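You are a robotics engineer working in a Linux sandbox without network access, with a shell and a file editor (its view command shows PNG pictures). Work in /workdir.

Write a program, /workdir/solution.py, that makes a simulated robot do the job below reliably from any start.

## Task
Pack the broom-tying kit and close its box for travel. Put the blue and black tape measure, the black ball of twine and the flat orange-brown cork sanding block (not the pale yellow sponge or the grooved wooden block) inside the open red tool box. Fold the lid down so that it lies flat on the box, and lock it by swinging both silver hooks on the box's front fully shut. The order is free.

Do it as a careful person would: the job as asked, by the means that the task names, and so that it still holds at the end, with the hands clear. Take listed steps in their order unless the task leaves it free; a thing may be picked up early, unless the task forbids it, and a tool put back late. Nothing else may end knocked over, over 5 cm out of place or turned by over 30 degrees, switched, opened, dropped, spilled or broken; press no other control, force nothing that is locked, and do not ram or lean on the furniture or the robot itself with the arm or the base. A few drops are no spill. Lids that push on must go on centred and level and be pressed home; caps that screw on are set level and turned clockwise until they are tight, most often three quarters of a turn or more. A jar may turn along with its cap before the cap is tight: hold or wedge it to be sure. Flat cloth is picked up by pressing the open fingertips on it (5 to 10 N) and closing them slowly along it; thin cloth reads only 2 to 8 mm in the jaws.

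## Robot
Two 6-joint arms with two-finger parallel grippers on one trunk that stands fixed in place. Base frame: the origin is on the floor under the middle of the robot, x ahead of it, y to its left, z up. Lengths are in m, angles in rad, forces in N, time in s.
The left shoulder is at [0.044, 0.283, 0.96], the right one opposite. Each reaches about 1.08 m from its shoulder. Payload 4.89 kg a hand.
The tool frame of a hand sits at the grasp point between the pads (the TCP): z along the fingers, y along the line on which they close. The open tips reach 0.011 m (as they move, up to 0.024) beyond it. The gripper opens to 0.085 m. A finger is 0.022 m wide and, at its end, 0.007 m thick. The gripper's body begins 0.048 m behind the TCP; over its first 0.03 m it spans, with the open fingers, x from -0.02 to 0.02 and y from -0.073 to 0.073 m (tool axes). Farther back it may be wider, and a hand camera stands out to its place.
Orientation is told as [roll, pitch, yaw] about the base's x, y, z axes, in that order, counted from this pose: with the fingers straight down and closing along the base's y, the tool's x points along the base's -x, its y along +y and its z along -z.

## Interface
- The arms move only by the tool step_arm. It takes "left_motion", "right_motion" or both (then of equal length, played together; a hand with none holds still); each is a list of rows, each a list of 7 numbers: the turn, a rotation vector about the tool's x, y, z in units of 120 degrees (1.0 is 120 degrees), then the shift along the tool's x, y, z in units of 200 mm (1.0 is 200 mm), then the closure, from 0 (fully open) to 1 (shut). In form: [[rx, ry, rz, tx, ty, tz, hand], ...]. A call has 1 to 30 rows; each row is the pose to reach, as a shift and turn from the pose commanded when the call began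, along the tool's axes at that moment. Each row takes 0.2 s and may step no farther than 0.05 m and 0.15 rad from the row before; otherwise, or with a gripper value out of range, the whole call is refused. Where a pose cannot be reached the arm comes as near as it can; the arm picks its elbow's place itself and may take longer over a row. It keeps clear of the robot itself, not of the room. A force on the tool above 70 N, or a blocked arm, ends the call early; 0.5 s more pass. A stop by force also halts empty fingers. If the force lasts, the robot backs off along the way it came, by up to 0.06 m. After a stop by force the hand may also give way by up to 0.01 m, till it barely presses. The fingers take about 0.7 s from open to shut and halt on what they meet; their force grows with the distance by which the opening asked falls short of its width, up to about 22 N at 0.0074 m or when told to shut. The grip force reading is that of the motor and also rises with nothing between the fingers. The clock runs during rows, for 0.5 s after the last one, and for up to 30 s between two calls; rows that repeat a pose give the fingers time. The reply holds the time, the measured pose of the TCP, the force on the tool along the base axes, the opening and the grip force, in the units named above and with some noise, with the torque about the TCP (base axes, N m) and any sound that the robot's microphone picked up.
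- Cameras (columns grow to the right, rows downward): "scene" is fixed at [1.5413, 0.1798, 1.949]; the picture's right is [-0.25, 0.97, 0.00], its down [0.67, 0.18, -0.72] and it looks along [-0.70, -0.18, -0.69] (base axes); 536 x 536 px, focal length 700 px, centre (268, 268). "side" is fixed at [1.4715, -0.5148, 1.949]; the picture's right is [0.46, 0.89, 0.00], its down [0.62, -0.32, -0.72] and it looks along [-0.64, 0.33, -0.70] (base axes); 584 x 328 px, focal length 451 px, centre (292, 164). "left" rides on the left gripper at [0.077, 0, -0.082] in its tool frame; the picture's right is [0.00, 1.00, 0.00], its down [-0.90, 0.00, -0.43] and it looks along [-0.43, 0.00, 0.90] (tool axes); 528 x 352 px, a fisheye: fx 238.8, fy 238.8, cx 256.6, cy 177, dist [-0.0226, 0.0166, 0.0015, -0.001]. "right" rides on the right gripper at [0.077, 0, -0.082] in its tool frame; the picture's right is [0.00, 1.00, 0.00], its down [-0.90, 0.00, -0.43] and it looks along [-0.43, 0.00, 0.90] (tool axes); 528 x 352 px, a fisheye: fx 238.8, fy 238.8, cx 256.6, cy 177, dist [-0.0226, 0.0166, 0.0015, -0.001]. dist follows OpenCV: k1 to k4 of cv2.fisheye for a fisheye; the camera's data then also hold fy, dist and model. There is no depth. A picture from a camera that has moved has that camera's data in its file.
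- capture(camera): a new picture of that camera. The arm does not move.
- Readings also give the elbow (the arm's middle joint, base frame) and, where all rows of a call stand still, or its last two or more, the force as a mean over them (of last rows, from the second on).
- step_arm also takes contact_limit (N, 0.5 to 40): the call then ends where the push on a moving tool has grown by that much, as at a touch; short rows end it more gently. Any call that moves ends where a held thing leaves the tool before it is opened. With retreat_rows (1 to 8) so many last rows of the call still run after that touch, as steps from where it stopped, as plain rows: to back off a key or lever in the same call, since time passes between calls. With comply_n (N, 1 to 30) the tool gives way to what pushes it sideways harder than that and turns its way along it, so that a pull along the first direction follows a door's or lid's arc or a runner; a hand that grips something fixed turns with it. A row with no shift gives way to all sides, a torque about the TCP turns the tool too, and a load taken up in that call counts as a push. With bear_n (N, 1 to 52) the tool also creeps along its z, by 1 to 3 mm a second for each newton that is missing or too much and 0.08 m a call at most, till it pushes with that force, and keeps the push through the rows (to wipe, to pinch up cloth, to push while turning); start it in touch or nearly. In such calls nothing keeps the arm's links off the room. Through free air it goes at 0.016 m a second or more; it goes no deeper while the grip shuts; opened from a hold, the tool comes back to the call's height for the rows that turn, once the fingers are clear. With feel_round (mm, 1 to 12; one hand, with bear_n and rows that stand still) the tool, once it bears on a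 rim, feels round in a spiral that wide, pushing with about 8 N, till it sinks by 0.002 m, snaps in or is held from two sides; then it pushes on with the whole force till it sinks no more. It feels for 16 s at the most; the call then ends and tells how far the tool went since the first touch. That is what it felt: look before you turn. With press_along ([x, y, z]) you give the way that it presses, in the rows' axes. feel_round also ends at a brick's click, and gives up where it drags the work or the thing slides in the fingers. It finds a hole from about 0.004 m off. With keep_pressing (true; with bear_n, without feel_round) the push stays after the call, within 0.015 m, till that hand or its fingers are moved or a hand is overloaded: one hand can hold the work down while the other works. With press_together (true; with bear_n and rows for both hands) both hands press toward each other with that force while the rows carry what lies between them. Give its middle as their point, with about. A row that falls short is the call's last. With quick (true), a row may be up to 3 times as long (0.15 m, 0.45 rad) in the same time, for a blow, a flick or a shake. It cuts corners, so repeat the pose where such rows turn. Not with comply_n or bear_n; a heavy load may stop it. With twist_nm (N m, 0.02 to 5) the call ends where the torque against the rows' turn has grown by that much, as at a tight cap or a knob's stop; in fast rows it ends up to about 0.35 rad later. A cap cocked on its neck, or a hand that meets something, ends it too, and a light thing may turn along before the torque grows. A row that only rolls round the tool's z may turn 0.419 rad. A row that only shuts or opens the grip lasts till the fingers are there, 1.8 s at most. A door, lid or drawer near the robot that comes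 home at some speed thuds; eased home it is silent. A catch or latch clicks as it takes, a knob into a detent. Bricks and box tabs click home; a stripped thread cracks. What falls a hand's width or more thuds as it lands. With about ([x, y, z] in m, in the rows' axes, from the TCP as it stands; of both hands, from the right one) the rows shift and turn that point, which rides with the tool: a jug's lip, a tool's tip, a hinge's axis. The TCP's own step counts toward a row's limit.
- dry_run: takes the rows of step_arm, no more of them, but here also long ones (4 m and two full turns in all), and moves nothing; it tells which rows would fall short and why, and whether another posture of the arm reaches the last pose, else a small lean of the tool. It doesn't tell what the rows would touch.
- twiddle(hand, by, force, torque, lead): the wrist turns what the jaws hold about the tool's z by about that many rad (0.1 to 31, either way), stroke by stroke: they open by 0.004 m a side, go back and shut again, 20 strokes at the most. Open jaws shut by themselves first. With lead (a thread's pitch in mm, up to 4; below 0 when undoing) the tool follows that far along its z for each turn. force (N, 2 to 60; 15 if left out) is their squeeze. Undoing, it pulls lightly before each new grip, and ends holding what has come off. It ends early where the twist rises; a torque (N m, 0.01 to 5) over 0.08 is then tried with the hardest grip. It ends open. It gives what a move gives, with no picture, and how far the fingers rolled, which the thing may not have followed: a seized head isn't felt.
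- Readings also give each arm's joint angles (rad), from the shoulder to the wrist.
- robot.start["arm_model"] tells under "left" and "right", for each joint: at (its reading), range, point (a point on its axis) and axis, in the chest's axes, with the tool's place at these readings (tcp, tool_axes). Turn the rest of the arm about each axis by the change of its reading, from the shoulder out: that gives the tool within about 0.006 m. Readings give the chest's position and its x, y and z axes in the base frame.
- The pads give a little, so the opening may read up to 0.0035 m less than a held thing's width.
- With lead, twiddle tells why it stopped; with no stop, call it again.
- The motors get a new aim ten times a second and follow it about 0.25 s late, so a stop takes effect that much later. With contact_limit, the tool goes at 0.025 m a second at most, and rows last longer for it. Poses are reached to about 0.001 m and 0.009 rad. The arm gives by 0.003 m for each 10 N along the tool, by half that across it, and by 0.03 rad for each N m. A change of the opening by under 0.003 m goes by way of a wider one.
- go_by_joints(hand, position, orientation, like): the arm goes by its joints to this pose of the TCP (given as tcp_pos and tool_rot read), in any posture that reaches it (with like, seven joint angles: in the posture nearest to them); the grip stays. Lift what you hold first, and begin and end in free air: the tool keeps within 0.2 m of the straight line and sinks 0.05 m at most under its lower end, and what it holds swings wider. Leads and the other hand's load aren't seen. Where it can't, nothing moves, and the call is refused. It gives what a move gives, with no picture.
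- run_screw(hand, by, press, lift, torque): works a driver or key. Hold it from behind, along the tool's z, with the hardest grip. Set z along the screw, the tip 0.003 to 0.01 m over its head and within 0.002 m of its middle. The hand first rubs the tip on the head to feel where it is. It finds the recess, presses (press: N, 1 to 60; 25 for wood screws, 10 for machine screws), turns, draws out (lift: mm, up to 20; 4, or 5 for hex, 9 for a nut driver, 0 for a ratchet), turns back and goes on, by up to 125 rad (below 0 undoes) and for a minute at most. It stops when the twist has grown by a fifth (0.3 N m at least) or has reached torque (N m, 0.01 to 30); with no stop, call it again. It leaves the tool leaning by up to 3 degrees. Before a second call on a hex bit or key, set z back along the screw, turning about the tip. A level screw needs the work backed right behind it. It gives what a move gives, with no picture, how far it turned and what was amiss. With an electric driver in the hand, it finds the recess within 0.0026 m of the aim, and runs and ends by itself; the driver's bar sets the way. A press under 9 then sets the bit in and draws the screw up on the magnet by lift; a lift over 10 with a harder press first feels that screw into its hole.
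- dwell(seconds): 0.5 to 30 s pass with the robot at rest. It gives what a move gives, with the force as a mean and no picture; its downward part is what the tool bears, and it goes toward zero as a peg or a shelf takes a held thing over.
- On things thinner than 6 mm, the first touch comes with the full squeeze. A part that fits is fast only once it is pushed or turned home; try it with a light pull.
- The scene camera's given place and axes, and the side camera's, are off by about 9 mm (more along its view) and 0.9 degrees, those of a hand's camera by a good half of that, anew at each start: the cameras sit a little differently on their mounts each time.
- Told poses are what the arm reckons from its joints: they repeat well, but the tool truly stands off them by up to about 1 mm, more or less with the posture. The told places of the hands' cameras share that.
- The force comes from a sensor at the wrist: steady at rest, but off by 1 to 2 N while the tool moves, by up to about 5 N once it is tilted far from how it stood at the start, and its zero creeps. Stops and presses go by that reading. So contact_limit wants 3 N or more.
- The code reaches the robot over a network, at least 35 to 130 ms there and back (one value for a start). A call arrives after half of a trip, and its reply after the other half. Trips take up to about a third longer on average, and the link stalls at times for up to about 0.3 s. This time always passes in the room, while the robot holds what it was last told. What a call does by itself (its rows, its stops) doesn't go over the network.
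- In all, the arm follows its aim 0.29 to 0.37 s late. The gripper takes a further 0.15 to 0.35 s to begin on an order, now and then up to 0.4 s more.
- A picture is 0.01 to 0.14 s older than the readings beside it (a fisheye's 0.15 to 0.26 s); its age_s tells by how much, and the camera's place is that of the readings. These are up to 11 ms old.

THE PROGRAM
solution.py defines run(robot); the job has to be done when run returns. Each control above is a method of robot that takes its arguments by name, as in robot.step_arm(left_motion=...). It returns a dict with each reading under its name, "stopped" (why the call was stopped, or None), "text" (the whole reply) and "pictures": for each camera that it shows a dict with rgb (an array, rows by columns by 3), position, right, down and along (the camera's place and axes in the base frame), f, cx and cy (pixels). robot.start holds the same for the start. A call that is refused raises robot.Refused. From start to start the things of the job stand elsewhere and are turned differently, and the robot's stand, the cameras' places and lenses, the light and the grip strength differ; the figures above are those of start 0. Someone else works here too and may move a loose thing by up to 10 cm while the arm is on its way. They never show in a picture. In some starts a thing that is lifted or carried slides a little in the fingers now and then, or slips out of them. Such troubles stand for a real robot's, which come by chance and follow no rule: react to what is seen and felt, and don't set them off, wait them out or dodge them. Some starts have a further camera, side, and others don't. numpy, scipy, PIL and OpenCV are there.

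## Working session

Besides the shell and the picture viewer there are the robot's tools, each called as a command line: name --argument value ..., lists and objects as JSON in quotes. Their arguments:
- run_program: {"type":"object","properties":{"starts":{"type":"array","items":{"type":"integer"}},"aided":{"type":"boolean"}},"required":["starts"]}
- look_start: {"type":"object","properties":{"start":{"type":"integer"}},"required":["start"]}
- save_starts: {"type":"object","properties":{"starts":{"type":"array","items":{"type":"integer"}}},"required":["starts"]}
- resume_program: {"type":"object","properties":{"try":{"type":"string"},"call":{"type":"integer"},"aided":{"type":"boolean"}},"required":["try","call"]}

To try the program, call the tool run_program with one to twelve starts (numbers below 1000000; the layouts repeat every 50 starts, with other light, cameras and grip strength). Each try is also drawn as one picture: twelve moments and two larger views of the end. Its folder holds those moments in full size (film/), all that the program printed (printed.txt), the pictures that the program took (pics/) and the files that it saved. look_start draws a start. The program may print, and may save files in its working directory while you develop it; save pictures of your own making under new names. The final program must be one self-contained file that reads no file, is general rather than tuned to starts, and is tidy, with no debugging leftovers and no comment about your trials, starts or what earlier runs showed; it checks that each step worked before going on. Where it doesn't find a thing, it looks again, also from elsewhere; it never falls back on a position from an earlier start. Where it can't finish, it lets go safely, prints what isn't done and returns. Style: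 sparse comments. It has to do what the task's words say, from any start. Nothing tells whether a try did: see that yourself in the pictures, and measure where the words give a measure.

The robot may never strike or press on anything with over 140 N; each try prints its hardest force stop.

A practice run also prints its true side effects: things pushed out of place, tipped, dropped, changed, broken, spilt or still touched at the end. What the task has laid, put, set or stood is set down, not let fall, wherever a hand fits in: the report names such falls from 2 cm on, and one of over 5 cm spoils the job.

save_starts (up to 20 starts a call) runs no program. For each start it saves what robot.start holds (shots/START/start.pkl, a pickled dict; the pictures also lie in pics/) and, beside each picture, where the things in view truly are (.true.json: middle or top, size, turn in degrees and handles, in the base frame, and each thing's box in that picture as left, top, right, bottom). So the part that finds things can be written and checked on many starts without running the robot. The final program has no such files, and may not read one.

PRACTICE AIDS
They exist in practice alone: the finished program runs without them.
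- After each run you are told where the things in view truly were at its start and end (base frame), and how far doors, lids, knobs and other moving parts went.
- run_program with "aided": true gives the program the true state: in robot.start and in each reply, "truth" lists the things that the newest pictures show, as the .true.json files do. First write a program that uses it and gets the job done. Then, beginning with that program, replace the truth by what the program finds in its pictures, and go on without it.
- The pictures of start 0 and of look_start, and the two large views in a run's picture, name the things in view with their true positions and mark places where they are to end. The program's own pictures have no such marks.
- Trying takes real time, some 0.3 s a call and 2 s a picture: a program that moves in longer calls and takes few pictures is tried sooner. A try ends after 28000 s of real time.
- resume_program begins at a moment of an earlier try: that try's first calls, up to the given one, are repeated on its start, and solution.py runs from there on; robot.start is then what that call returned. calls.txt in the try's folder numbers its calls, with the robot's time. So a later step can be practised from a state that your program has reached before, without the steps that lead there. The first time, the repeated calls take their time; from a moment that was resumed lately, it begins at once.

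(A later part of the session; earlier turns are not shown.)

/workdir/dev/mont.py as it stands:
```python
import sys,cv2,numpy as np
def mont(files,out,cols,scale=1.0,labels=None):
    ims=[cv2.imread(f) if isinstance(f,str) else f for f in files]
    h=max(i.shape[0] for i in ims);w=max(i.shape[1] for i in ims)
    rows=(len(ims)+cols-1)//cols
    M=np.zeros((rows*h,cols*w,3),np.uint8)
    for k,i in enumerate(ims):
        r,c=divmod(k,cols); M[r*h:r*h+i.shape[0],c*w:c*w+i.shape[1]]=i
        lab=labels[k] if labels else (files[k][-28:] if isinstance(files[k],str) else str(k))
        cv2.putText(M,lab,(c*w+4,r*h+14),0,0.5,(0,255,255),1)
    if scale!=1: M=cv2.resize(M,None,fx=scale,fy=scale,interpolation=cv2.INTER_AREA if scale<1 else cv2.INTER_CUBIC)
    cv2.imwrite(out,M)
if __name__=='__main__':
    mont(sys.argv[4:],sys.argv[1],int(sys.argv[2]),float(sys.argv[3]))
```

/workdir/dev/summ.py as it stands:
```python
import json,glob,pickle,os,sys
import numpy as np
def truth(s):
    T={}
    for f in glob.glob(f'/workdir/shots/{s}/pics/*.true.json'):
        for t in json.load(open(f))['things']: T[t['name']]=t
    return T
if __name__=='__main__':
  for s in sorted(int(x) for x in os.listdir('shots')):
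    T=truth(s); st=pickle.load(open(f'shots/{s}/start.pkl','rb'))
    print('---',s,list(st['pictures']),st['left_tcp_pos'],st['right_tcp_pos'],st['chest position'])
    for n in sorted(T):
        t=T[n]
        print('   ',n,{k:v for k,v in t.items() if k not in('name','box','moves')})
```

run_program --starts '[0,1,5,14,19,22,26,29,32,38]'

```text
start 0: the program ran to its end; ended at 28 s after 20 calls; force stops 0; side effects: none; picture: runs/004_start0/film.png
truly, at the start (base frame, m): tape measure middle [0.7, -0.219, 0.893], turned -70.0 degrees; tool box middle [0.752, 0.15, 0.922], turned -90.0 degrees; ball of twine middle [0.611, -0.476, 0.895], turned 174.0 degrees; sanding block middle [0.811, -0.193, 0.875], turned -99.0 degrees; tool box lid middle [0.914, 0.15, 1.07], turned to 105.0 degrees (shut 0.0, open 105.0); left tool box latch middle [0.642, 0.242, 0.955], turned to 60.0 degrees (shut 0.0, open 60.0); right tool box latch middle [0.642, 0.002, 0.955], turned to 60.0 degrees (shut 0.0, open 60.0); drill chuck middle [0.827, -0.281, 1.058], turned to 0.0 degrees (shut 0.0, open 360.0)
truly, at the end (base frame, m): tape measure middle [0.7, -0.219, 0.893], turned -70.0 degrees; tool box middle [0.752, 0.15, 0.922], turned -90.0 degrees; ball of twine middle [0.611, -0.476, 0.895], turned 174.0 degrees; sanding block middle [0.811, -0.193, 0.875], turned -99.0 degrees; tool box lid middle [0.914, 0.15, 1.07], turned to 105.0 degrees (shut 0.0, open 105.0); left tool box latch middle [0.642, 0.242, 0.955], turned to 60.0 degrees (shut 0.0, open 60.0); right tool box latch middle [0.642, 0.002, 0.955], turned to 60.0 degrees (shut 0.0, open 60.0); drill direction switch middle [0.809, -0.379, 1.024], slid to 0.005 (shut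 -0.005, open 0.005); cordless drill middle [0.814, -0.38, 0.998], turned 82.0 degrees; drill trigger middle [0.817, -0.357, 1.015], slid to -0.0 (shut 0.0, open 0.008); drill chuck middle [0.827, -0.281, 1.058], turned to 0.0 degrees (shut 0.0, open 360.0); drill battery middle [0.814, -0.374, 0.884], turned 82.0 degrees; drill battery release latch middle [0.822, -0.318, 0.886], turned to -0.0 degrees (shut 0.0, open 14.0)
truly, parts that move: tool box lid turns from 0 (shut) to 105 (open) degrees: 105 at the start, 105 to 105 on the way, 105 at the end; left tool box latch turns from 0 (shut) to 60 (open) degrees: 60 at the start, 60 to 60 on the way, 60 at the end; right tool box latch turns from 0 (shut) to 60 (open) degrees: 60 at the start, 60 to 60 on the way, 60 at the end; drill chuck turns from 0 (shut) to 360 (open) degrees: 0 at the start, 0 to 0 on the way, 0 at the end; drill trigger slides from 0 (shut) to 8 (open) mm: -0 at the start, -0 to -0 on the way, -0 at the end; drill direction switch slides from -5 (shut) to 5 (open) mm: 5 at the start, 5 to 5 on the way, 5 at the end; drill battery release latch turns from 0 (shut) to 14 (open) degrees: -0 at the start, -0 to -0 on the way, -0 at the end

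start 1: the program ran to its end; ended at 27 s after 20 calls; force stops 0; side effects: none; picture: runs/004_start1/film.png
truly, at the start (base frame, m): tape measure middle [0.643, -0.341, 0.893], turned -44.0 degrees; tool box middle [0.752, 0.15, 0.922], turned -90.0 degrees; ball of twine middle [0.57, -0.19, 0.895], turned 77.0 degrees; sanding block middle [0.543, -0.015, 0.875], turned 130.0 degrees; tool box lid middle [0.914, 0.15, 1.07], turned to 105.0 degrees (shut 0.0, open 105.0); left tool box latch middle [0.642, 0.242, 0.955], turned to 60.0 degrees (shut 0.0, open 60.0); right tool box latch middle [0.642, 0.002, 0.955], turned to 60.0 degrees (shut 0.0, open 60.0)
truly, at the end (base frame, m): tape measure middle [0.643, -0.341, 0.893], turned -44.0 degrees; tool box middle [0.752, 0.15, 0.922], turned -90.0 degrees; ball of twine middle [0.57, -0.19, 0.895], turned 77.0 degrees; sanding block middle [0.543, -0.015, 0.875], turned 130.0 degrees; tool box lid middle [0.914, 0.15, 1.07], turned to 105.0 degrees (shut 0.0, open 105.0); left tool box latch middle [0.642, 0.242, 0.955], turned to 60.0 degrees (shut 0.0, open 60.0); right tool box latch middle [0.642, 0.002, 0.955], turned to 60.0 degrees (shut 0.0, open 60.0); drill direction switch middle [0.809, -0.379, 1.024], slid to 0.005 (shut -0.005, open 0.005); cordless drill middle [0.814, -0.38, 0.998], turned 82.0 degrees; drill trigger middle [0.817, -0.357, 1.015], slid to -0.0 (shut 0.0, open 0.008); drill chuck middle [0.827, -0.281, 1.058], turned to 0.0 degrees (shut 0.0, open 360.0); drill battery middle [0.814, -0.374, 0.884], turned 82.0 degrees; drill battery release latch middle [0.822, -0.318, 0.886], turned to -0.0 degrees (shut 0.0, open 14.0)
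truly, parts that move: tool box lid turns from 0 (shut) to 105 (open) degrees: 105 at the start, 105 to 105 on the way, 105 at the end; left tool box latch turns from 0 (shut) to 60 (open) degrees: 60 at the start, 60 to 60 on the way, 60 at the end; right tool box latch turns from 0 (shut) to 60 (open) degrees: 60 at the start, 60 to 60 on the way, 60 at the end; drill chuck turns from 0 (shut) to 360 (open) degrees: 0 at the start, 0 to 0 on the way, 0 at the end; drill trigger slides from 0 (shut) to 8 (open) mm: -0 at the start, -0 to -0 on the way, -0 at the end; drill direction switch slides from -5 (shut) to 5 (open) mm: 5 at the start, 5 to 5 on the way, 5 at the end; drill battery release latch turns from 0 (shut) to 14 (open) degrees: -0 at the start, -0 to -0 on the way, -0 at the end

start 5: the program ran to its end; ended at 28 s after 20 calls; force stops 0; side effects: none; picture: runs/004_start5/film.png
truly, at the start (base frame, m): tape measure middle [0.732, -0.261, 0.893], turned 104.0 degrees; tool box middle [0.752, 0.1, 0.922], turned -90.0 degrees; ball of twine middle [0.65, -0.412, 0.895], turned -122.0 degrees; sanding block middle [0.823, -0.194, 0.875], turned 83.0 degrees; tool box lid middle [0.914, 0.1, 1.07], turned to 105.0 degrees (shut 0.0, open 105.0); left tool box latch middle [0.642, 0.192, 0.955], turned to 60.0 degrees (shut 0.0, open 60.0); right tool box latch middle [0.642, -0.048, 0.955], turned to 60.0 degrees (shut 0.0, open 60.0)
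truly, at the end (base frame, m): tape measure middle [0.732, -0.261, 0.893], turned 104.0 degrees; tool box middle [0.752, 0.1, 0.922], turned -90.0 degrees; ball of twine middle [0.65, -0.412, 0.895], turned -122.0 degrees; sanding block middle [0.823, -0.194, 0.875], turned 83.0 degrees; tool box lid middle [0.914, 0.1, 1.07], turned to 105.0 degrees (shut 0.0, open 105.0); left tool box latch middle [0.642, 0.192, 0.955], turned to 60.0 degrees (shut 0.0, open 60.0); right tool box latch middle [0.642, -0.048, 0.955], turned to 60.0 degrees (shut 0.0, open 60.0); drill direction switch middle [0.809, -0.429, 1.024], slid to 0.005 (shut -0.005, open 0.005); drill chuck middle [0.827, -0.331, 1.058], turned to 0.0 degrees (shut 0.0, open 360.0); cordless drill middle [0.814, -0.43, 0.998], turned 82.0 degrees; drill trigger middle [0.817, -0.407, 1.015], slid to -0.0 (shut 0.0, open 0.008); drill battery middle [0.814, -0.424, 0.884], turned 82.0 degrees; drill battery release latch middle [0.822, -0.368, 0.886], turned to -0.0 degrees (shut 0.0, open 14.0)
truly, parts that move: tool box lid turns from 0 (shut) to 105 (open) degrees: 105 at the start, 105 to 105 on the way, 105 at the end; left tool box latch turns from 0 (shut) to 60 (open) degrees: 60 at the start, 60 to 60 on the way, 60 at the end; right tool box latch turns from 0 (shut) to 60 (open) degrees: 60 at the start, 60 to 60 on the way, 60 at the end; drill chuck turns from 0 (shut) to 360 (open) degrees: 0 at the start, 0 to 0 on the way, 0 at the end; drill trigger slides from 0 (shut) to 8 (open) mm: -0 at the start, -0 to -0 on the way, -0 at the end; drill direction switch slides from -5 (shut) to 5 (open) mm: 5 at the start, 5 to 5 on the way, 5 at the end; drill battery release latch turns from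 0 (shut) to 14 (open) degrees: -0 at the start, -0 to -0 on the way, -0 at the end

start 14: the program ran to its end; ended at 29 s after 20 calls; force stops 0; side effects: none; picture: runs/004_start14/film.png
truly, at the start (base frame, m): tape measure middle [0.8, -0.158, 0.893], turned 124.0 degrees; tool box middle [0.752, 0.2, 0.922], turned -90.0 degrees; ball of twine middle [0.705, -0.109, 0.895], turned -22.0 degrees; sanding block middle [0.578, -0.057, 0.875], turned -116.0 degrees; tool box lid middle [0.914, 0.2, 1.07], turned to 105.0 degrees (shut 0.0, open 105.0); left tool box latch middle [0.642, 0.292, 0.955], turned to 60.0 degrees (shut 0.0, open 60.0); right tool box latch middle [0.642, 0.052, 0.955], turned to 60.0 degrees (shut 0.0, open 60.0); drill chuck middle [0.827, -0.231, 1.058], turned to 0.0 degrees (shut 0.0, open 360.0)
truly, at the end (base frame, m): tape measure middle [0.8, -0.158, 0.893], turned 124.0 degrees; tool box middle [0.752, 0.2, 0.922], turned -90.0 degrees; ball of twine middle [0.705, -0.109, 0.895], turned -22.0 degrees; sanding block middle [0.578, -0.057, 0.875], turned -116.0 degrees; tool box lid middle [0.914, 0.2, 1.07], turned to 105.0 degrees (shut 0.0, open 105.0); left tool box latch middle [0.642, 0.292, 0.955], turned to 60.0 degrees (shut 0.0, open 60.0); right tool box latch middle [0.642, 0.052, 0.955], turned to 60.0 degrees (shut 0.0, open 60.0); drill direction switch middle [0.809, -0.329, 1.024], slid to 0.005 (shut -0.005, open 0.005); cordless drill middle [0.814, -0.33, 0.998], turned 82.0 degrees; drill trigger middle [0.817, -0.307, 1.015], slid to -0.0 (shut 0.0, open 0.008); drill chuck middle [0.827, -0.231, 1.058], turned to 0.0 degrees (shut 0.0, open 360.0); drill battery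 middle [0.814, -0.324, 0.884], turned 82.0 degrees; ball-peen hammer middle [0.832, -0.598, 0.873], turned 86.0 degrees; drill battery release latch middle [0.822, -0.268, 0.886], turned to -0.0 degrees (shut 0.0, open 14.0)
truly, parts that move: tool box lid turns from 0 (shut) to 105 (open) degrees: 105 at the start, 105 to 105 on the way, 105 at the end; left tool box latch turns from 0 (shut) to 60 (open) degrees: 60 at the start, 60 to 60 on the way, 60 at the end; right tool box latch turns from 0 (shut) to 60 (open) degrees: 60 at the start, 60 to 60 on the way, 60 at the end; drill chuck turns from 0 (shut) to 360 (open) degrees: 0 at the start, 0 to 0 on the way, 0 at the end; drill trigger slides from 0 (shut) to 8 (open) mm: -0 at the start, -0 to -0 on the way, -0 at the end; drill battery release latch turns from 0 (shut) to 14 (open) degrees: -0 at the start, -0 to -0 on the way, -0 at the end; drill direction switch slides from -5 (shut) to 5 (open) mm: 5 at the start, 5 to 5 on the way, 5 at the end

start 19: the program ran to its end; ended at 28 s after 20 calls; force stops 0; side effects: none; picture: runs/004_start19/film.png
truly, at the start (base frame, m): tape measure middle [0.745, -0.114, 0.893], turned 77.0 degrees; tool box middle [0.652, 0.15, 0.922], turned -90.0 degrees; ball of twine middle [0.613, -0.474, 0.895], turned -165.0 degrees; sanding block middle [0.445, -0.034, 0.875], turned 137.0 degrees; tool box lid middle [0.814, 0.15, 1.07], turned to 105.0 degrees (shut 0.0, open 105.0); left tool box latch middle [0.542, 0.242, 0.955], turned to 60.0 degrees (shut 0.0, open 60.0); right tool box latch middle [0.542, 0.002, 0.955], turned to 60.0 degrees (shut 0.0, open 60.0)
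truly, at the end (base frame, m): tape measure middle [0.745, -0.114, 0.893], turned 77.0 degrees; tool box middle [0.652, 0.15, 0.922], turned -90.0 degrees; ball of twine middle [0.613, -0.474, 0.895], turned -165.0 degrees; sanding block middle [0.445, -0.034, 0.875], turned 137.0 degrees; tool box lid middle [0.814, 0.15, 1.07], turned to 105.0 degrees (shut 0.0, open 105.0); left tool box latch middle [0.542, 0.242, 0.955], turned to 60.0 degrees (shut 0.0, open 60.0); right tool box latch middle [0.542, 0.002, 0.955], turned to 60.0 degrees (shut 0.0, open 60.0); drill direction switch middle [0.709, -0.379, 1.024], slid to 0.005 (shut -0.005, open 0.005); cordless drill middle [0.714, -0.38, 0.998], turned 82.0 degrees; drill trigger middle [0.717, -0.357, 1.015], slid to -0.0 (shut 0.0, open 0.008); drill chuck middle [0.727, -0.281, 1.058], turned to 0.0 degrees (shut 0.0, open 360.0); drill battery middle [0.714, -0.374, 0.884], turned 82.0 degrees; drill battery release latch middle [0.722, -0.318, 0.886], turned to -0.0 degrees (shut 0.0, open 14.0); ball-peen hammer middle [0.732, -0.648, 0.873], turned 86.0 degrees; wooden vee block middle [0.715, 0.58, 0.876], turned -86.0 degrees
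truly, parts that move: tool box lid turns from 0 (shut) to 105 (open) degrees: 105 at the start, 105 to 105 on the way, 105 at the end; left tool box latch turns from 0 (shut) to 60 (open) degrees: 60 at the start, 60 to 60 on the way, 60 at the end; right tool box latch turns from 0 (shut) to 60 (open) degrees: 60 at the start, 60 to 60 on the way, 60 at the end; drill chuck turns from 0 (shut) to 360 (open) degrees: 0 at the start, 0 to 0 on the way, 0 at the end; drill trigger slides from 0 (shut) to 8 (open) mm: -0 at the start, -0 to -0 on the way, -0 at the end; drill battery release latch turns from 0 (shut) to 14 (open) degrees: -0 at the start, -0 to -0 on the way, -0 at the end; drill direction switch slides from -5 (shut) to 5 (open) mm: 5 at the start, 5 to 5 on the way, 5 at the end

start 22: the program ran to its end; ended at 29 s after 20 calls; force stops 0; side effects: none; picture: runs/004_start22/film.png
truly, at the start (base frame, m): tape measure middle [0.49, -0.332, 0.893], turned -49.0 degrees; tool box middle [0.698, 0.213, 0.922], turned -91.0 degrees; ball of twine middle [0.577, -0.488, 0.895], turned 148.0 degrees; sanding block middle [0.49, 0.048, 0.875], turned -50.0 degrees; tool box lid middle [0.86, 0.209, 1.07], turned to 105.0 degrees (shut 0.0, open 105.0); left tool box latch middle [0.591, 0.307, 0.955], turned to 60.0 degrees (shut 0.0, open 60.0); right tool box latch middle [0.585, 0.067, 0.955], turned to 60.0 degrees (shut 0.0, open 60.0); drill chuck middle [0.727, -0.281, 1.058], turned to 0.0 degrees (shut 0.0, open 360.0)
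truly, at the end (base frame, m): tape measure middle [0.49, -0.332, 0.893], turned -49.0 degrees; tool box middle [0.698, 0.213, 0.922], turned -91.0 degrees; ball of twine middle [0.577, -0.488, 0.895], turned 148.0 degrees; sanding block middle [0.49, 0.048, 0.875], turned -50.0 degrees; tool box lid middle [0.86, 0.209, 1.07], turned to 105.0 degrees (shut 0.0, open 105.0); left tool box latch middle [0.591, 0.307, 0.955], turned to 60.0 degrees (shut 0.0, open 60.0); right tool box latch middle [0.585, 0.067, 0.955], turned to 60.0 degrees (shut 0.0, open 60.0); drill direction switch middle [0.709, -0.379, 1.024], slid to 0.005 (shut -0.005, open 0.005); cordless drill middle [0.714, -0.38, 0.998], turned 82.0 degrees; drill trigger middle [0.717, -0.357, 1.015], slid to -0.0 (shut 0.0, open 0.008); drill chuck middle [0.727, -0.281, 1.058], turned to 0.0 degrees (shut 0.0, open 360.0); drill battery middle [0.714, -0.374, 0.884], turned 82.0 degrees; drill battery release latch middle [0.722, -0.318, 0.886], turned to -0.0 degrees (shut 0.0, open 14.0); ball-peen hammer middle [0.732, -0.648, 0.873], turned 86.0 degrees; wooden vee block middle [0.715, 0.58, 0.876], turned -86.0 degrees
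truly, parts that move: tool box lid turns from 0 (shut) to 105 (open) degrees: 105 at the start, 105 to 105 on the way, 105 at the end; left tool box latch turns from 0 (shut) to 60 (open) degrees: 60 at the start, 60 to 60 on the way, 60 at the end; right tool box latch turns from 0 (shut) to 60 (open) degrees: 60 at the start, 60 to 60 on the way, 60 at the end; drill chuck turns from 0 (shut) to 360 (open) degrees: 0 at the start, 0 to 0 on the way, 0 at the end; drill trigger slides from 0 (shut) to 8 (open) mm: -0 at the start, -0 to -0 on the way, -0 at the end; drill direction switch slides from -5 (shut) to 5 (open) mm: 5 at the start, 5 to 5 on the way, 5 at the end; drill battery release latch turns from 0 (shut) to 14 (open) degrees: -0 at the start, -0 to -0 on the way, -0 at the end

start 26: the program ran to its end; ended at 29 s after 20 calls; force stops 0; side effects: none; picture: runs/004_start26/film.png
truly, at the start (base frame, m): tape measure middle [0.714, -0.236, 0.893], turned 158.0 degrees; tool box middle [0.652, 0.15, 0.922], turned -90.0 degrees; ball of twine middle [0.492, -0.265, 0.895], turned 171.0 degrees; sanding block middle [0.445, -0.122, 0.875], turned -22.0 degrees; tool box lid middle [0.814, 0.15, 1.07], turned to 105.0 degrees (shut 0.0, open 105.0); left tool box latch middle [0.542, 0.242, 0.955], turned to 60.0 degrees (shut 0.0, open 60.0); right tool box latch middle [0.542, 0.002, 0.955], turned to 60.0 degrees (shut 0.0, open 60.0); drill chuck middle [0.727, -0.281, 1.058], turned to 0.0 degrees (shut 0.0, open 360.0)
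truly, at the end (base frame, m): tape measure middle [0.714, -0.236, 0.893], turned 158.0 degrees; tool box middle [0.652, 0.15, 0.922], turned -90.0 degrees; ball of twine middle [0.492, -0.265, 0.895], turned 171.0 degrees; sanding block middle [0.445, -0.122, 0.875], turned -22.0 degrees; tool box lid middle [0.814, 0.15, 1.07], turned to 105.0 degrees (shut 0.0, open 105.0); left tool box latch middle [0.542, 0.242, 0.955], turned to 60.0 degrees (shut 0.0, open 60.0); right tool box latch middle [0.542, 0.002, 0.955], turned to 60.0 degrees (shut 0.0, open 60.0); drill direction switch middle [0.709, -0.379, 1.024], slid to 0.005 (shut -0.005, open 0.005); cordless drill middle [0.714, -0.38, 0.998], turned 82.0 degrees; drill trigger middle [0.717, -0.357, 1.015], slid to -0.0 (shut 0.0, open 0.008); drill chuck middle [0.727, -0.281, 1.058], turned to 0.0 degrees (shut 0.0, open 360.0); drill battery middle [0.714, -0.374, 0.884], turned 82.0 degrees; drill battery release latch middle [0.722, -0.318, 0.886], turned to -0.0 degrees (shut 0.0, open 14.0); ball-peen hammer middle [0.732, -0.648, 0.873], turned 86.0 degrees; wooden vee block middle [0.715, 0.58, 0.876], turned -86.0 degrees
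truly, parts that move: tool box lid turns from 0 (shut) to 105 (open) degrees: 105 at the start, 105 to 105 on the way, 105 at the end; left tool box latch turns from 0 (shut) to 60 (open) degrees: 60 at the start, 60 to 60 on the way, 60 at the end; right tool box latch turns from 0 (shut) to 60 (open) degrees: 60 at the start, 60 to 60 on the way, 60 at the end; drill chuck turns from 0 (shut) to 360 (open) degrees: 0 at the start, 0 to 0 on the way, 0 at the end; drill direction switch slides from -5 (shut) to 5 (open) mm: 5 at the start, 5 to 5 on the way, 5 at the end; drill battery release latch turns from 0 (shut) to 14 (open) degrees: -0 at the start, -0 to -0 on the way, -0 at the end; drill trigger slides from 0 (shut) to 8 (open) mm: -0 at the start, -0 to -0 on the way, -0 at the end

start 29: the program ran to its end; ended at 30 s after 20 calls; force stops 0; side effects: none; picture: runs/004_start29/film.png
truly, at the start (base frame, m): tape measure middle [0.648, -0.053, 0.893], turned -12.0 degrees; tool box middle [0.684, 0.249, 0.922], turned -93.0 degrees; ball of twine middle [0.68, -0.147, 0.895], turned 112.0 degrees; sanding block middle [0.478, -0.115, 0.875], turned -17.0 degrees; tool box lid middle [0.846, 0.24, 1.07], turned to 105.0 degrees (shut 0.0, open 105.0); left tool box latch middle [0.579, 0.347, 0.955], turned to 60.0 degrees (shut 0.0, open 60.0); right tool box latch middle [0.567, 0.107, 0.955], turned to 60.0 degrees (shut 0.0, open 60.0); drill chuck middle [0.728, -0.231, 1.058], turned to 0.0 degrees (shut 0.0, open 360.0)
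truly, at the end (base frame, m): tape measure middle [0.648, -0.053, 0.893], turned -12.0 degrees; tool box middle [0.684, 0.249, 0.922], turned -93.0 degrees; ball of twine middle [0.68, -0.147, 0.895], turned 112.0 degrees; sanding block middle [0.478, -0.115, 0.875], turned -17.0 degrees; tool box lid middle [0.846, 0.24, 1.07], turned to 105.0 degrees (shut 0.0, open 105.0); left tool box latch middle [0.579, 0.347, 0.955], turned to 60.0 degrees (shut 0.0, open 60.0); right tool box latch middle [0.567, 0.107, 0.955], turned to 60.0 degrees (shut 0.0, open 60.0); drill direction switch middle [0.709, -0.329, 1.024], slid to 0.005 (shut -0.005, open 0.005); cordless drill middle [0.714, -0.329, 0.998], turned 82.0 degrees; drill trigger middle [0.717, -0.307, 1.015], slid to -0.0 (shut 0.0, open 0.008); drill chuck middle [0.728, -0.231, 1.058], turned to 0.0 degrees (shut 0.0, open 360.0); drill battery middle [0.714, -0.324, 0.884], turned 82.0 degrees; ball-peen hammer middle [0.732, -0.598, 0.873], turned 86.0 degrees; drill battery release latch middle [0.722, -0.268, 0.886], turned to -0.0 degrees (shut 0.0, open 14.0); wooden vee block middle [0.715, 0.63, 0.876], turned -86.0 degrees; soapstone stick middle [0.82, -0.54, 0.862], turned -75.0 degrees
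truly, parts that move: tool box lid turns from 0 (shut) to 105 (open) degrees: 105 at the start, 105 to 105 on the way, 105 at the end; left tool box latch turns from 0 (shut) to 60 (open) degrees: 60 at the start, 60 to 60 on the way, 60 at the end; right tool box latch turns from 0 (shut) to 60 (open) degrees: 60 at the start, 60 to 60 on the way, 60 at the end; drill chuck turns from 0 (shut) to 360 (open) degrees: 0 at the start, 0 to 0 on the way, 0 at the end; drill trigger slides from 0 (shut) to 8 (open) mm: -0 at the start, -0 to -0 on the way, -0 at the end; drill battery release latch turns from 0 (shut) to 14 (open) degrees: -0 at the start, -0 to -0 on the way, -0 at the end; drill direction switch slides from -5 (shut) to 5 (open) mm: 5 at the start, 5 to 5 on the way, 5 at the end

start 32: the program ran to its end; ended at 28 s after 20 calls; force stops 0; side effects: none; picture: runs/004_start32/film.png
truly, at the start (base frame, m): tape measure middle [0.716, -0.09, 0.893], turned 12.0 degrees; tool box middle [0.652, 0.15, 0.922], turned -90.0 degrees; ball of twine middle [0.435, -0.393, 0.895], turned -60.0 degrees; sanding block middle [0.532, -0.169, 0.875], turned 91.0 degrees; tool box lid middle [0.814, 0.15, 1.07], turned to 105.0 degrees (shut 0.0, open 105.0); left tool box latch middle [0.542, 0.242, 0.955], turned to 60.0 degrees (shut 0.0, open 60.0); right tool box latch middle [0.542, 0.002, 0.955], turned to 60.0 degrees (shut 0.0, open 60.0); drill chuck middle [0.727, -0.281, 1.058], turned to 0.0 degrees (shut 0.0, open 360.0); drill direction switch middle [0.709, -0.379, 1.024], slid to 0.005 (shut -0.005, open 0.005); drill trigger middle [0.717, -0.357, 1.015], slid to -0.0 (shut 0.0, open 0.008); cordless drill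 middle [0.714, -0.38, 0.998], turned 82.0 degrees
truly, at the end (base frame, m): tape measure middle [0.716, -0.09, 0.893], turned 12.0 degrees; tool box middle [0.652, 0.15, 0.922], turned -90.0 degrees; ball of twine middle [0.435, -0.393, 0.895], turned -60.0 degrees; sanding block middle [0.532, -0.169, 0.875], turned 91.0 degrees; tool box lid middle [0.814, 0.15, 1.07], turned to 105.0 degrees (shut 0.0, open 105.0); left tool box latch middle [0.542, 0.242, 0.955], turned to 60.0 degrees (shut 0.0, open 60.0); right tool box latch middle [0.542, 0.002, 0.955], turned to 60.0 degrees (shut 0.0, open 60.0); drill direction switch middle [0.709, -0.379, 1.024], slid to 0.005 (shut -0.005, open 0.005); cordless drill middle [0.714, -0.38, 0.998], turned 82.0 degrees; drill trigger middle [0.717, -0.357, 1.015], slid to -0.0 (shut 0.0, open 0.008); drill chuck middle [0.727, -0.281, 1.058], turned to 0.0 degrees (shut 0.0, open 360.0); drill battery middle [0.714, -0.374, 0.884], turned 82.0 degrees; drill battery release latch middle [0.722, -0.318, 0.886], turned to -0.0 degrees (shut 0.0, open 14.0); ball-peen hammer middle [0.732, -0.648, 0.873], turned 86.0 degrees; wooden vee block middle [0.715, 0.58, 0.876], turned -86.0 degrees
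truly, parts that move: tool box lid turns from 0 (shut) to 105 (open) degrees: 105 at the start, 105 to 105 on the way, 105 at the end; left tool box latch turns from 0 (shut) to 60 (open) degrees: 60 at the start, 60 to 60 on the way, 60 at the end; right tool box latch turns from 0 (shut) to 60 (open) degrees: 60 at the start, 60 to 60 on the way, 60 at the end; drill chuck turns from 0 (shut) to 360 (open) degrees: 0 at the start, 0 to 0 on the way, 0 at the end; drill direction switch slides from -5 (shut) to 5 (open) mm: 5 at the start, 5 to 5 on the way, 5 at the end; drill trigger slides from 0 (shut) to 8 (open) mm: -0 at the start, -0 to -0 on the way, -0 at the end; drill battery release latch turns from 0 (shut) to 14 (open) degrees: -0 at the start, -0 to -0 on the way, -0 at the end

start 38: the program ran to its end; ended at 28 s after 20 calls; force stops 0; side effects: none; picture: runs/004_start38/film.png
truly, at the start (base frame, m): tape measure middle [0.53, -0.008, 0.893], turned 118.0 degrees; tool box middle [0.744, 0.202, 0.922], turned -92.0 degrees; ball of twine middle [0.482, -0.438, 0.895], turned -93.0 degrees; sanding block middle [0.506, -0.171, 0.875], turned -116.0 degrees; tool box lid middle [0.906, 0.196, 1.07], turned to 105.0 degrees (shut 0.0, open 105.0); left tool box latch middle [0.638, 0.298, 0.955], turned to 60.0 degrees (shut 0.0, open 60.0); right tool box latch middle [0.629, 0.058, 0.955], turned to 60.0 degrees (shut 0.0, open 60.0)
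truly, at the end (base frame, m): tape measure middle [0.53, -0.008, 0.893], turned 118.0 degrees; tool box middle [0.744, 0.202, 0.922], turned -92.0 degrees; ball of twine middle [0.482, -0.438, 0.895], turned -93.0 degrees; sanding block middle [0.506, -0.171, 0.875], turned -116.0 degrees; tool box lid middle [0.906, 0.196, 1.07], turned to 105.0 degrees (shut 0.0, open 105.0); left tool box latch middle [0.638, 0.298, 0.955], turned to 60.0 degrees (shut 0.0, open 60.0); right tool box latch middle [0.629, 0.058, 0.955], turned to 60.0 degrees (shut 0.0, open 60.0); drill direction switch middle [0.759, -0.429, 1.024], slid to 0.005 (shut -0.005, open 0.005); drill chuck middle [0.777, -0.331, 1.058], turned to 0.0 degrees (shut 0.0, open 360.0); drill trigger middle [0.767, -0.407, 1.015], slid to -0.0 (shut 0.0, open 0.008); cordless drill middle [0.764, -0.43, 0.998], turned 82.0 degrees; drill battery middle [0.764, -0.424, 0.884], turned 82.0 degrees; drill battery release latch middle [0.772, -0.368, 0.886], turned to -0.0 degrees (shut 0.0, open 14.0); wooden vee block middle [0.765, 0.53, 0.876], turned -86.0 degrees; ball-peen hammer middle [0.782, -0.698, 0.873], turned 86.0 degrees
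truly, parts that move: tool box lid turns from 0 (shut) to 105 (open) degrees: 105 at the start, 105 to 105 on the way, 105 at the end; left tool box latch turns from 0 (shut) to 60 (open) degrees: 60 at the start, 60 to 60 on the way, 60 at the end; right tool box latch turns from 0 (shut) to 60 (open) degrees: 60 at the start, 60 to 60 on the way, 60 at the end; drill chuck turns from 0 (shut) to 360 (open) degrees: 0 at the start, 0 to 0 on the way, 0 at the end; drill direction switch slides from -5 (shut) to 5 (open) mm: 5 at the start, 5 to 5 on the way, 5 at the end; drill trigger slides from 0 (shut) to 8 (open) mm: -0 at the start, -0 to -0 on the way, -0 at the end; drill battery release latch turns from 0 (shut) to 14 (open) degrees: -0 at the start, -0 to -0 on the way, -0 at the end
```

```bash
cd /workdir; mkdir -p src; cat > src/10_geometry.py <<'E'
# ---------------------------------------------------------------- geometry

TOOL_DOWN = np.diag([-1.0, 1.0, -1.0])
X, Y, Z = np.eye(3)


def vec(*values):
    return np.array(values, float)


def spin(axis, angle):
    x, y, z = axis
    k = np.array([[0, -z, y], [z, 0, -x], [-y, x, 0]])
    return np.eye(3) + np.sin(angle) * k + (1 - np.cos(angle)) * k @ k


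def tool_axes(roll=0.0, pitch=0.0, yaw=0.0):
    return spin(Z, yaw) @ spin(Y, pitch) @ spin(X, roll) @ TOOL_DOWN


def turn_between(a, b):
    return Rotation.from_matrix(a.T @ b).as_rotvec()


def wrap(angle, period=2 * np.pi):
    return (angle + period / 2) % period - period / 2


def corners(low, high):
    return np.array(list(itertools.product(*zip(low, high))), float)


def finger_shift(opening):
    """How far the pads stand forward of where they stand when fully open."""
    side = 0.037 - (MAX_OPENING - opening) / 2
    return np.sqrt(0.0575 ** 2 - side ** 2) - 0.044


def gripper_parts(opening):
    """Convex pieces of the gripper, as corner points in the tool frame."""
    h, s = opening / 2, finger_shift(opening)
    parts = [corners((-0.022, -0.04, -0.09), (0.022, 0.04, -0.058))]
    for side in (1, -1):
        pad = corners((-0.011, h, s - 0.027), (0.011, h + 0.008, s + 0.011))
        back = corners((-0.0075, h + 0.007, s - 0.027), (0.0075, h + 0.014, s + 0.001))
        knuckle = corners((-0.0135, h + 0.003, s - 0.046), (0.0135, h + 0.031, s - 0.028))
        inner = np.vstack([corners((-0.0195, h + 0.002, s - 0.039), (0.0195, h + 0.013, s - 0.028)),
                           corners((-0.0195, 0.007, -0.082), (0.0195, 0.019, -0.071))])
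        outer = np.vstack([corners((-0.0135, h + 0.02, s - 0.046), (0.0135, h + 0.031, s - 0.035)),
                           corners((-0.0135, 0.05, -0.093), (0.0135, 0.061 + 0.19 * h, -0.075))])
        parts += [p * (1, side, 1) for p in (pad, back, knuckle, inner, outer)]
    return parts
E
cat > src/20_camera.py <<'E'
# ---------------------------------------------------------------- cameras

class View:
    """A hand camera's picture. `mount` (shift, turn) corrects the camera's told place."""

    def __init__(self, picture, opening, mount):
        self.rgb = np.asarray(picture['rgb']).astype(np.float32)
        self.told_place = np.array(picture['position'], float)
        axes = np.array([picture[k] for k in ('right', 'down', 'along')], float).T
        self.told_axes = Rotation.from_matrix(axes).as_matrix()
        self.focal = vec(picture['f'], picture.get('fy', picture['f']))
        self.centre = vec(picture['cx'], picture['cy']) - 0.5
        self.dist = np.array(picture['dist'], float)
        self.mount = mount
        self.free = self._unobstructed(opening)

    def frame(self, mount=None):
        m = self.mount if mount is None else mount
        return (self.told_place + self.told_axes @ m[:3],
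                self.told_axes @ Rotation.from_rotvec(m[3:]).as_matrix())

    def _bend(self, angle):
        a2, k = angle * angle, self.dist
        return 1 + a2 * (k[0] + a2 * (k[1] + a2 * (k[2] + a2 * k[3])))

    def _pixels(self, local):
        r = np.maximum(np.hypot(local[..., 0], local[..., 1]), 1e-9)
        angle = np.minimum(np.arctan2(r, local[..., 2]), 1.6)
        return local[..., :2] * (angle * self._bend(angle) / r)[..., None] * self.focal + self.centre

    def project(self, points):
        place, axes = self.frame()
        return self._pixels((points - place) @ axes)

    def rays(self, pixels):
        xy = (np.asarray(pixels, float) - self.centre) / self.focal
        r = np.maximum(np.hypot(xy[..., 0], xy[..., 1]), 1e-9)
        angle = r
        for _ in range(5):
            angle = r / self._bend(angle)
        return np.concatenate([xy * (np.sin(angle) / r)[..., None], np.cos(angle)[..., None]], -1)

    def on_plane(self, pixels, height, mount=None):
        place, axes = self.frame(mount)
        rays = self.rays(pixels) @ axes.T
        return place + rays * ((height - place[2]) / np.minimum(rays[..., 2:], -1e-3))

    def _unobstructed(self, opening):
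        grey = self.rgb.max(2)
        rows, cols = np.indices(grey.shape)
        radius = np.hypot(cols - self.centre[0], rows - self.centre[1])
        free = (radius < self.focal[0] * FISHEYE_FIELD).astype(np.uint8)
        hand = np.zeros_like(free)
        for part in gripper_parts(opening):
            pixels = self._pixels((part - CAMERA_PLACE) @ CAMERA_AXES)
            cv2.fillConvexPoly(hand, cv2.convexHull(np.round(pixels).astype(np.int32)), 1)
        free[grow(hand, 12) > 0] = 0
        return free

    def sample(self, image, points):
        """Values of an image at 3-D points (rows by columns by 3), and which of them are in sight."""
        pixels = self.project(points).astype(np.float32)
        return (cv2.remap(image, pixels, None, cv2.INTER_LINEAR),
                cv2.remap(self.free, pixels, None, cv2.INTER_NEAREST) > 0)


def grow(mask, radius):
    disc = cv2.getStructuringElement(cv2.MORPH_ELLIPSE, (2 * radius + 1,) * 2)
    return cv2.dilate(mask.astype(np.uint8), disc)


def blur(image, sigma):
    return cv2.GaussianBlur(image.astype(np.float32), (0, 0), sigma)


def plane_grid(low, high, height, step):
    xs, ys = np.meshgrid(np.arange(low[0], high[0], step), np.arange(low[1], high[1], step), indexing='ij')
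    return np.dstack([xs, ys, np.full_like(xs, height)])
E
cat > src/00_head.py <<'E'
import itertools

import cv2
import numpy as np
from scipy.optimize import least_squares, minimize
from scipy.spatial.transform import Rotation

MAX_OPENING = 0.085
CAMERA_PLACE = np.array([0.077, 0.0, -0.082])
CAMERA_AXES = np.array([[0, 1, 0], [-0.903, 0, -0.43], [-0.43, 0, 0.903]]).T
FISHEYE_FIELD = 1.04
E
cat > dev/lib.py <<'E'
import glob,json,os,sys,pickle,time
import numpy as np,cv2
sys.path.insert(0,'/workdir/dev')
from mont import mont
from summ import truth
for _f in sorted(glob.glob('/workdir/src/[0-8]*.py')): exec(compile(open(_f).read(),_f,'exec'))
def load(f,mount=None,opening=0.085):
    d=json.load(open(f.replace('.png','.json'))); d['rgb']=cv2.imread(f)[...,::-1].copy()
    v=View(d,opening,np.zeros(6) if mount is None else mount); v.file=f; return v
def loadrun(run):
    M={h:np.zeros(6) for h in('left','right')}
    return {h:[load(f,M[h]) for f in sorted(glob.glob(f'/workdir/runs/{run}/pics/*_{h}.png'))] for h in M},M
def bgr(v): return np.clip(v.rgb[...,::-1],0,255).astype(np.uint8).copy()
E
cat > /tmp/t.py <<'E'
import sys; sys.path.insert(0,'/workdir/dev')
from lib import *
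for s in range(0,40,3):
    st=pickle.load(open(f'/workdir/shots/{s}/start.pkl','rb'))
    print(s,[(p['rgb'].shape[:2],p['f'],p['cx'],p['cy']) for h,p in st['pictures'].items() if h in('left','right')],st['pictures']['left']['dist'])
V,M=loadrun('004_start26')
ims=[]
for v in V['left'][1:]+V['right'][1:]+[load('/workdir/runs/003_start0/pics/045_right.png',opening=0.0)]:
    im=bgr(v); c,_=cv2.findContours(v.free,cv2.RETR_LIST,cv2.CHAIN_APPROX_NONE); cv2.drawContours(im,c,-1,(0,255,0)); ims.append(im)
mont(ims,'/workdir/view/a.png',3)
E
python3 /tmp/t.py; cat runs/004*/printed.txt
```

```text
0 [((352, 528), 238.8, 256.6, 177.0), ((352, 528), 238.8, 256.6, 177.0)] [-0.0226  0.0166  0.0015 -0.001 ]
3 [((352, 528), 238.8, 256.6, 177.0), ((352, 528), 238.8, 256.6, 177.0)] [-0.0226  0.0166  0.0015 -0.001 ]
6 [((352, 528), 238.8, 256.6, 177.0), ((352, 528), 238.8, 256.6, 177.0)] [-0.0226  0.0166  0.0015 -0.001 ]
9 [((352, 528), 238.8, 256.6, 177.0), ((352, 528), 238.8, 256.6, 177.0)] [-0.0226  0.0166  0.0015 -0.001 ]
12 [((352, 528), 238.8, 256.6, 177.0), ((352, 528), 238.8, 256.6, 177.0)] [-0.0226  0.0166  0.0015 -0.001 ]
15 [((352, 528), 238.8, 256.6, 177.0), ((352, 528), 238.8, 256.6, 177.0)] [-0.0226  0.0166  0.0015 -0.001 ]
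18 [((352, 528), 238.8, 256.6, 177.0), ((352, 528), 238.8, 256.6, 177.0)] [-0.0226  0.0166  0.0015 -0.001 ]
21 [((352, 528), 238.8, 256.6, 177.0), ((352, 528), 238.8, 256.6, 177.0)] [-0.0226  0.0166  0.0015 -0.001 ]
24 [((352, 528), 238.8, 256.6, 177.0), ((352, 528), 238.8, 256.6, 177.0)] [-0.0226  0.0166  0.0015 -0.001 ]
27 [((352, 528), 238.8, 256.6, 177.0), ((352, 528), 238.8, 256.6, 177.0)] [-0.0226  0.0166  0.0015 -0.001 ]
30 [((352, 528), 238.8, 256.6, 177.0), ((352, 528), 238.8, 256.6, 177.0)] [-0.0226  0.0166  0.0015 -0.001 ]
33 [((352, 528), 238.8, 256.6, 177.0), ((352, 528), 238.8, 256.6, 177.0)] [-0.0226  0.0166  0.0015 -0.001 ]
36 [((352, 528), 238.8, 256.6, 177.0), ((352, 528), 238.8, 256.6, 177.0)] [-0.0226  0.0166  0.0015 -0.001 ]
39 [((352, 528), 238.8, 256.6, 177.0), ((352, 528), 238.8, 256.6, 177.0)] [-0.0226  0.0166  0.0015 -0.001 ]
```

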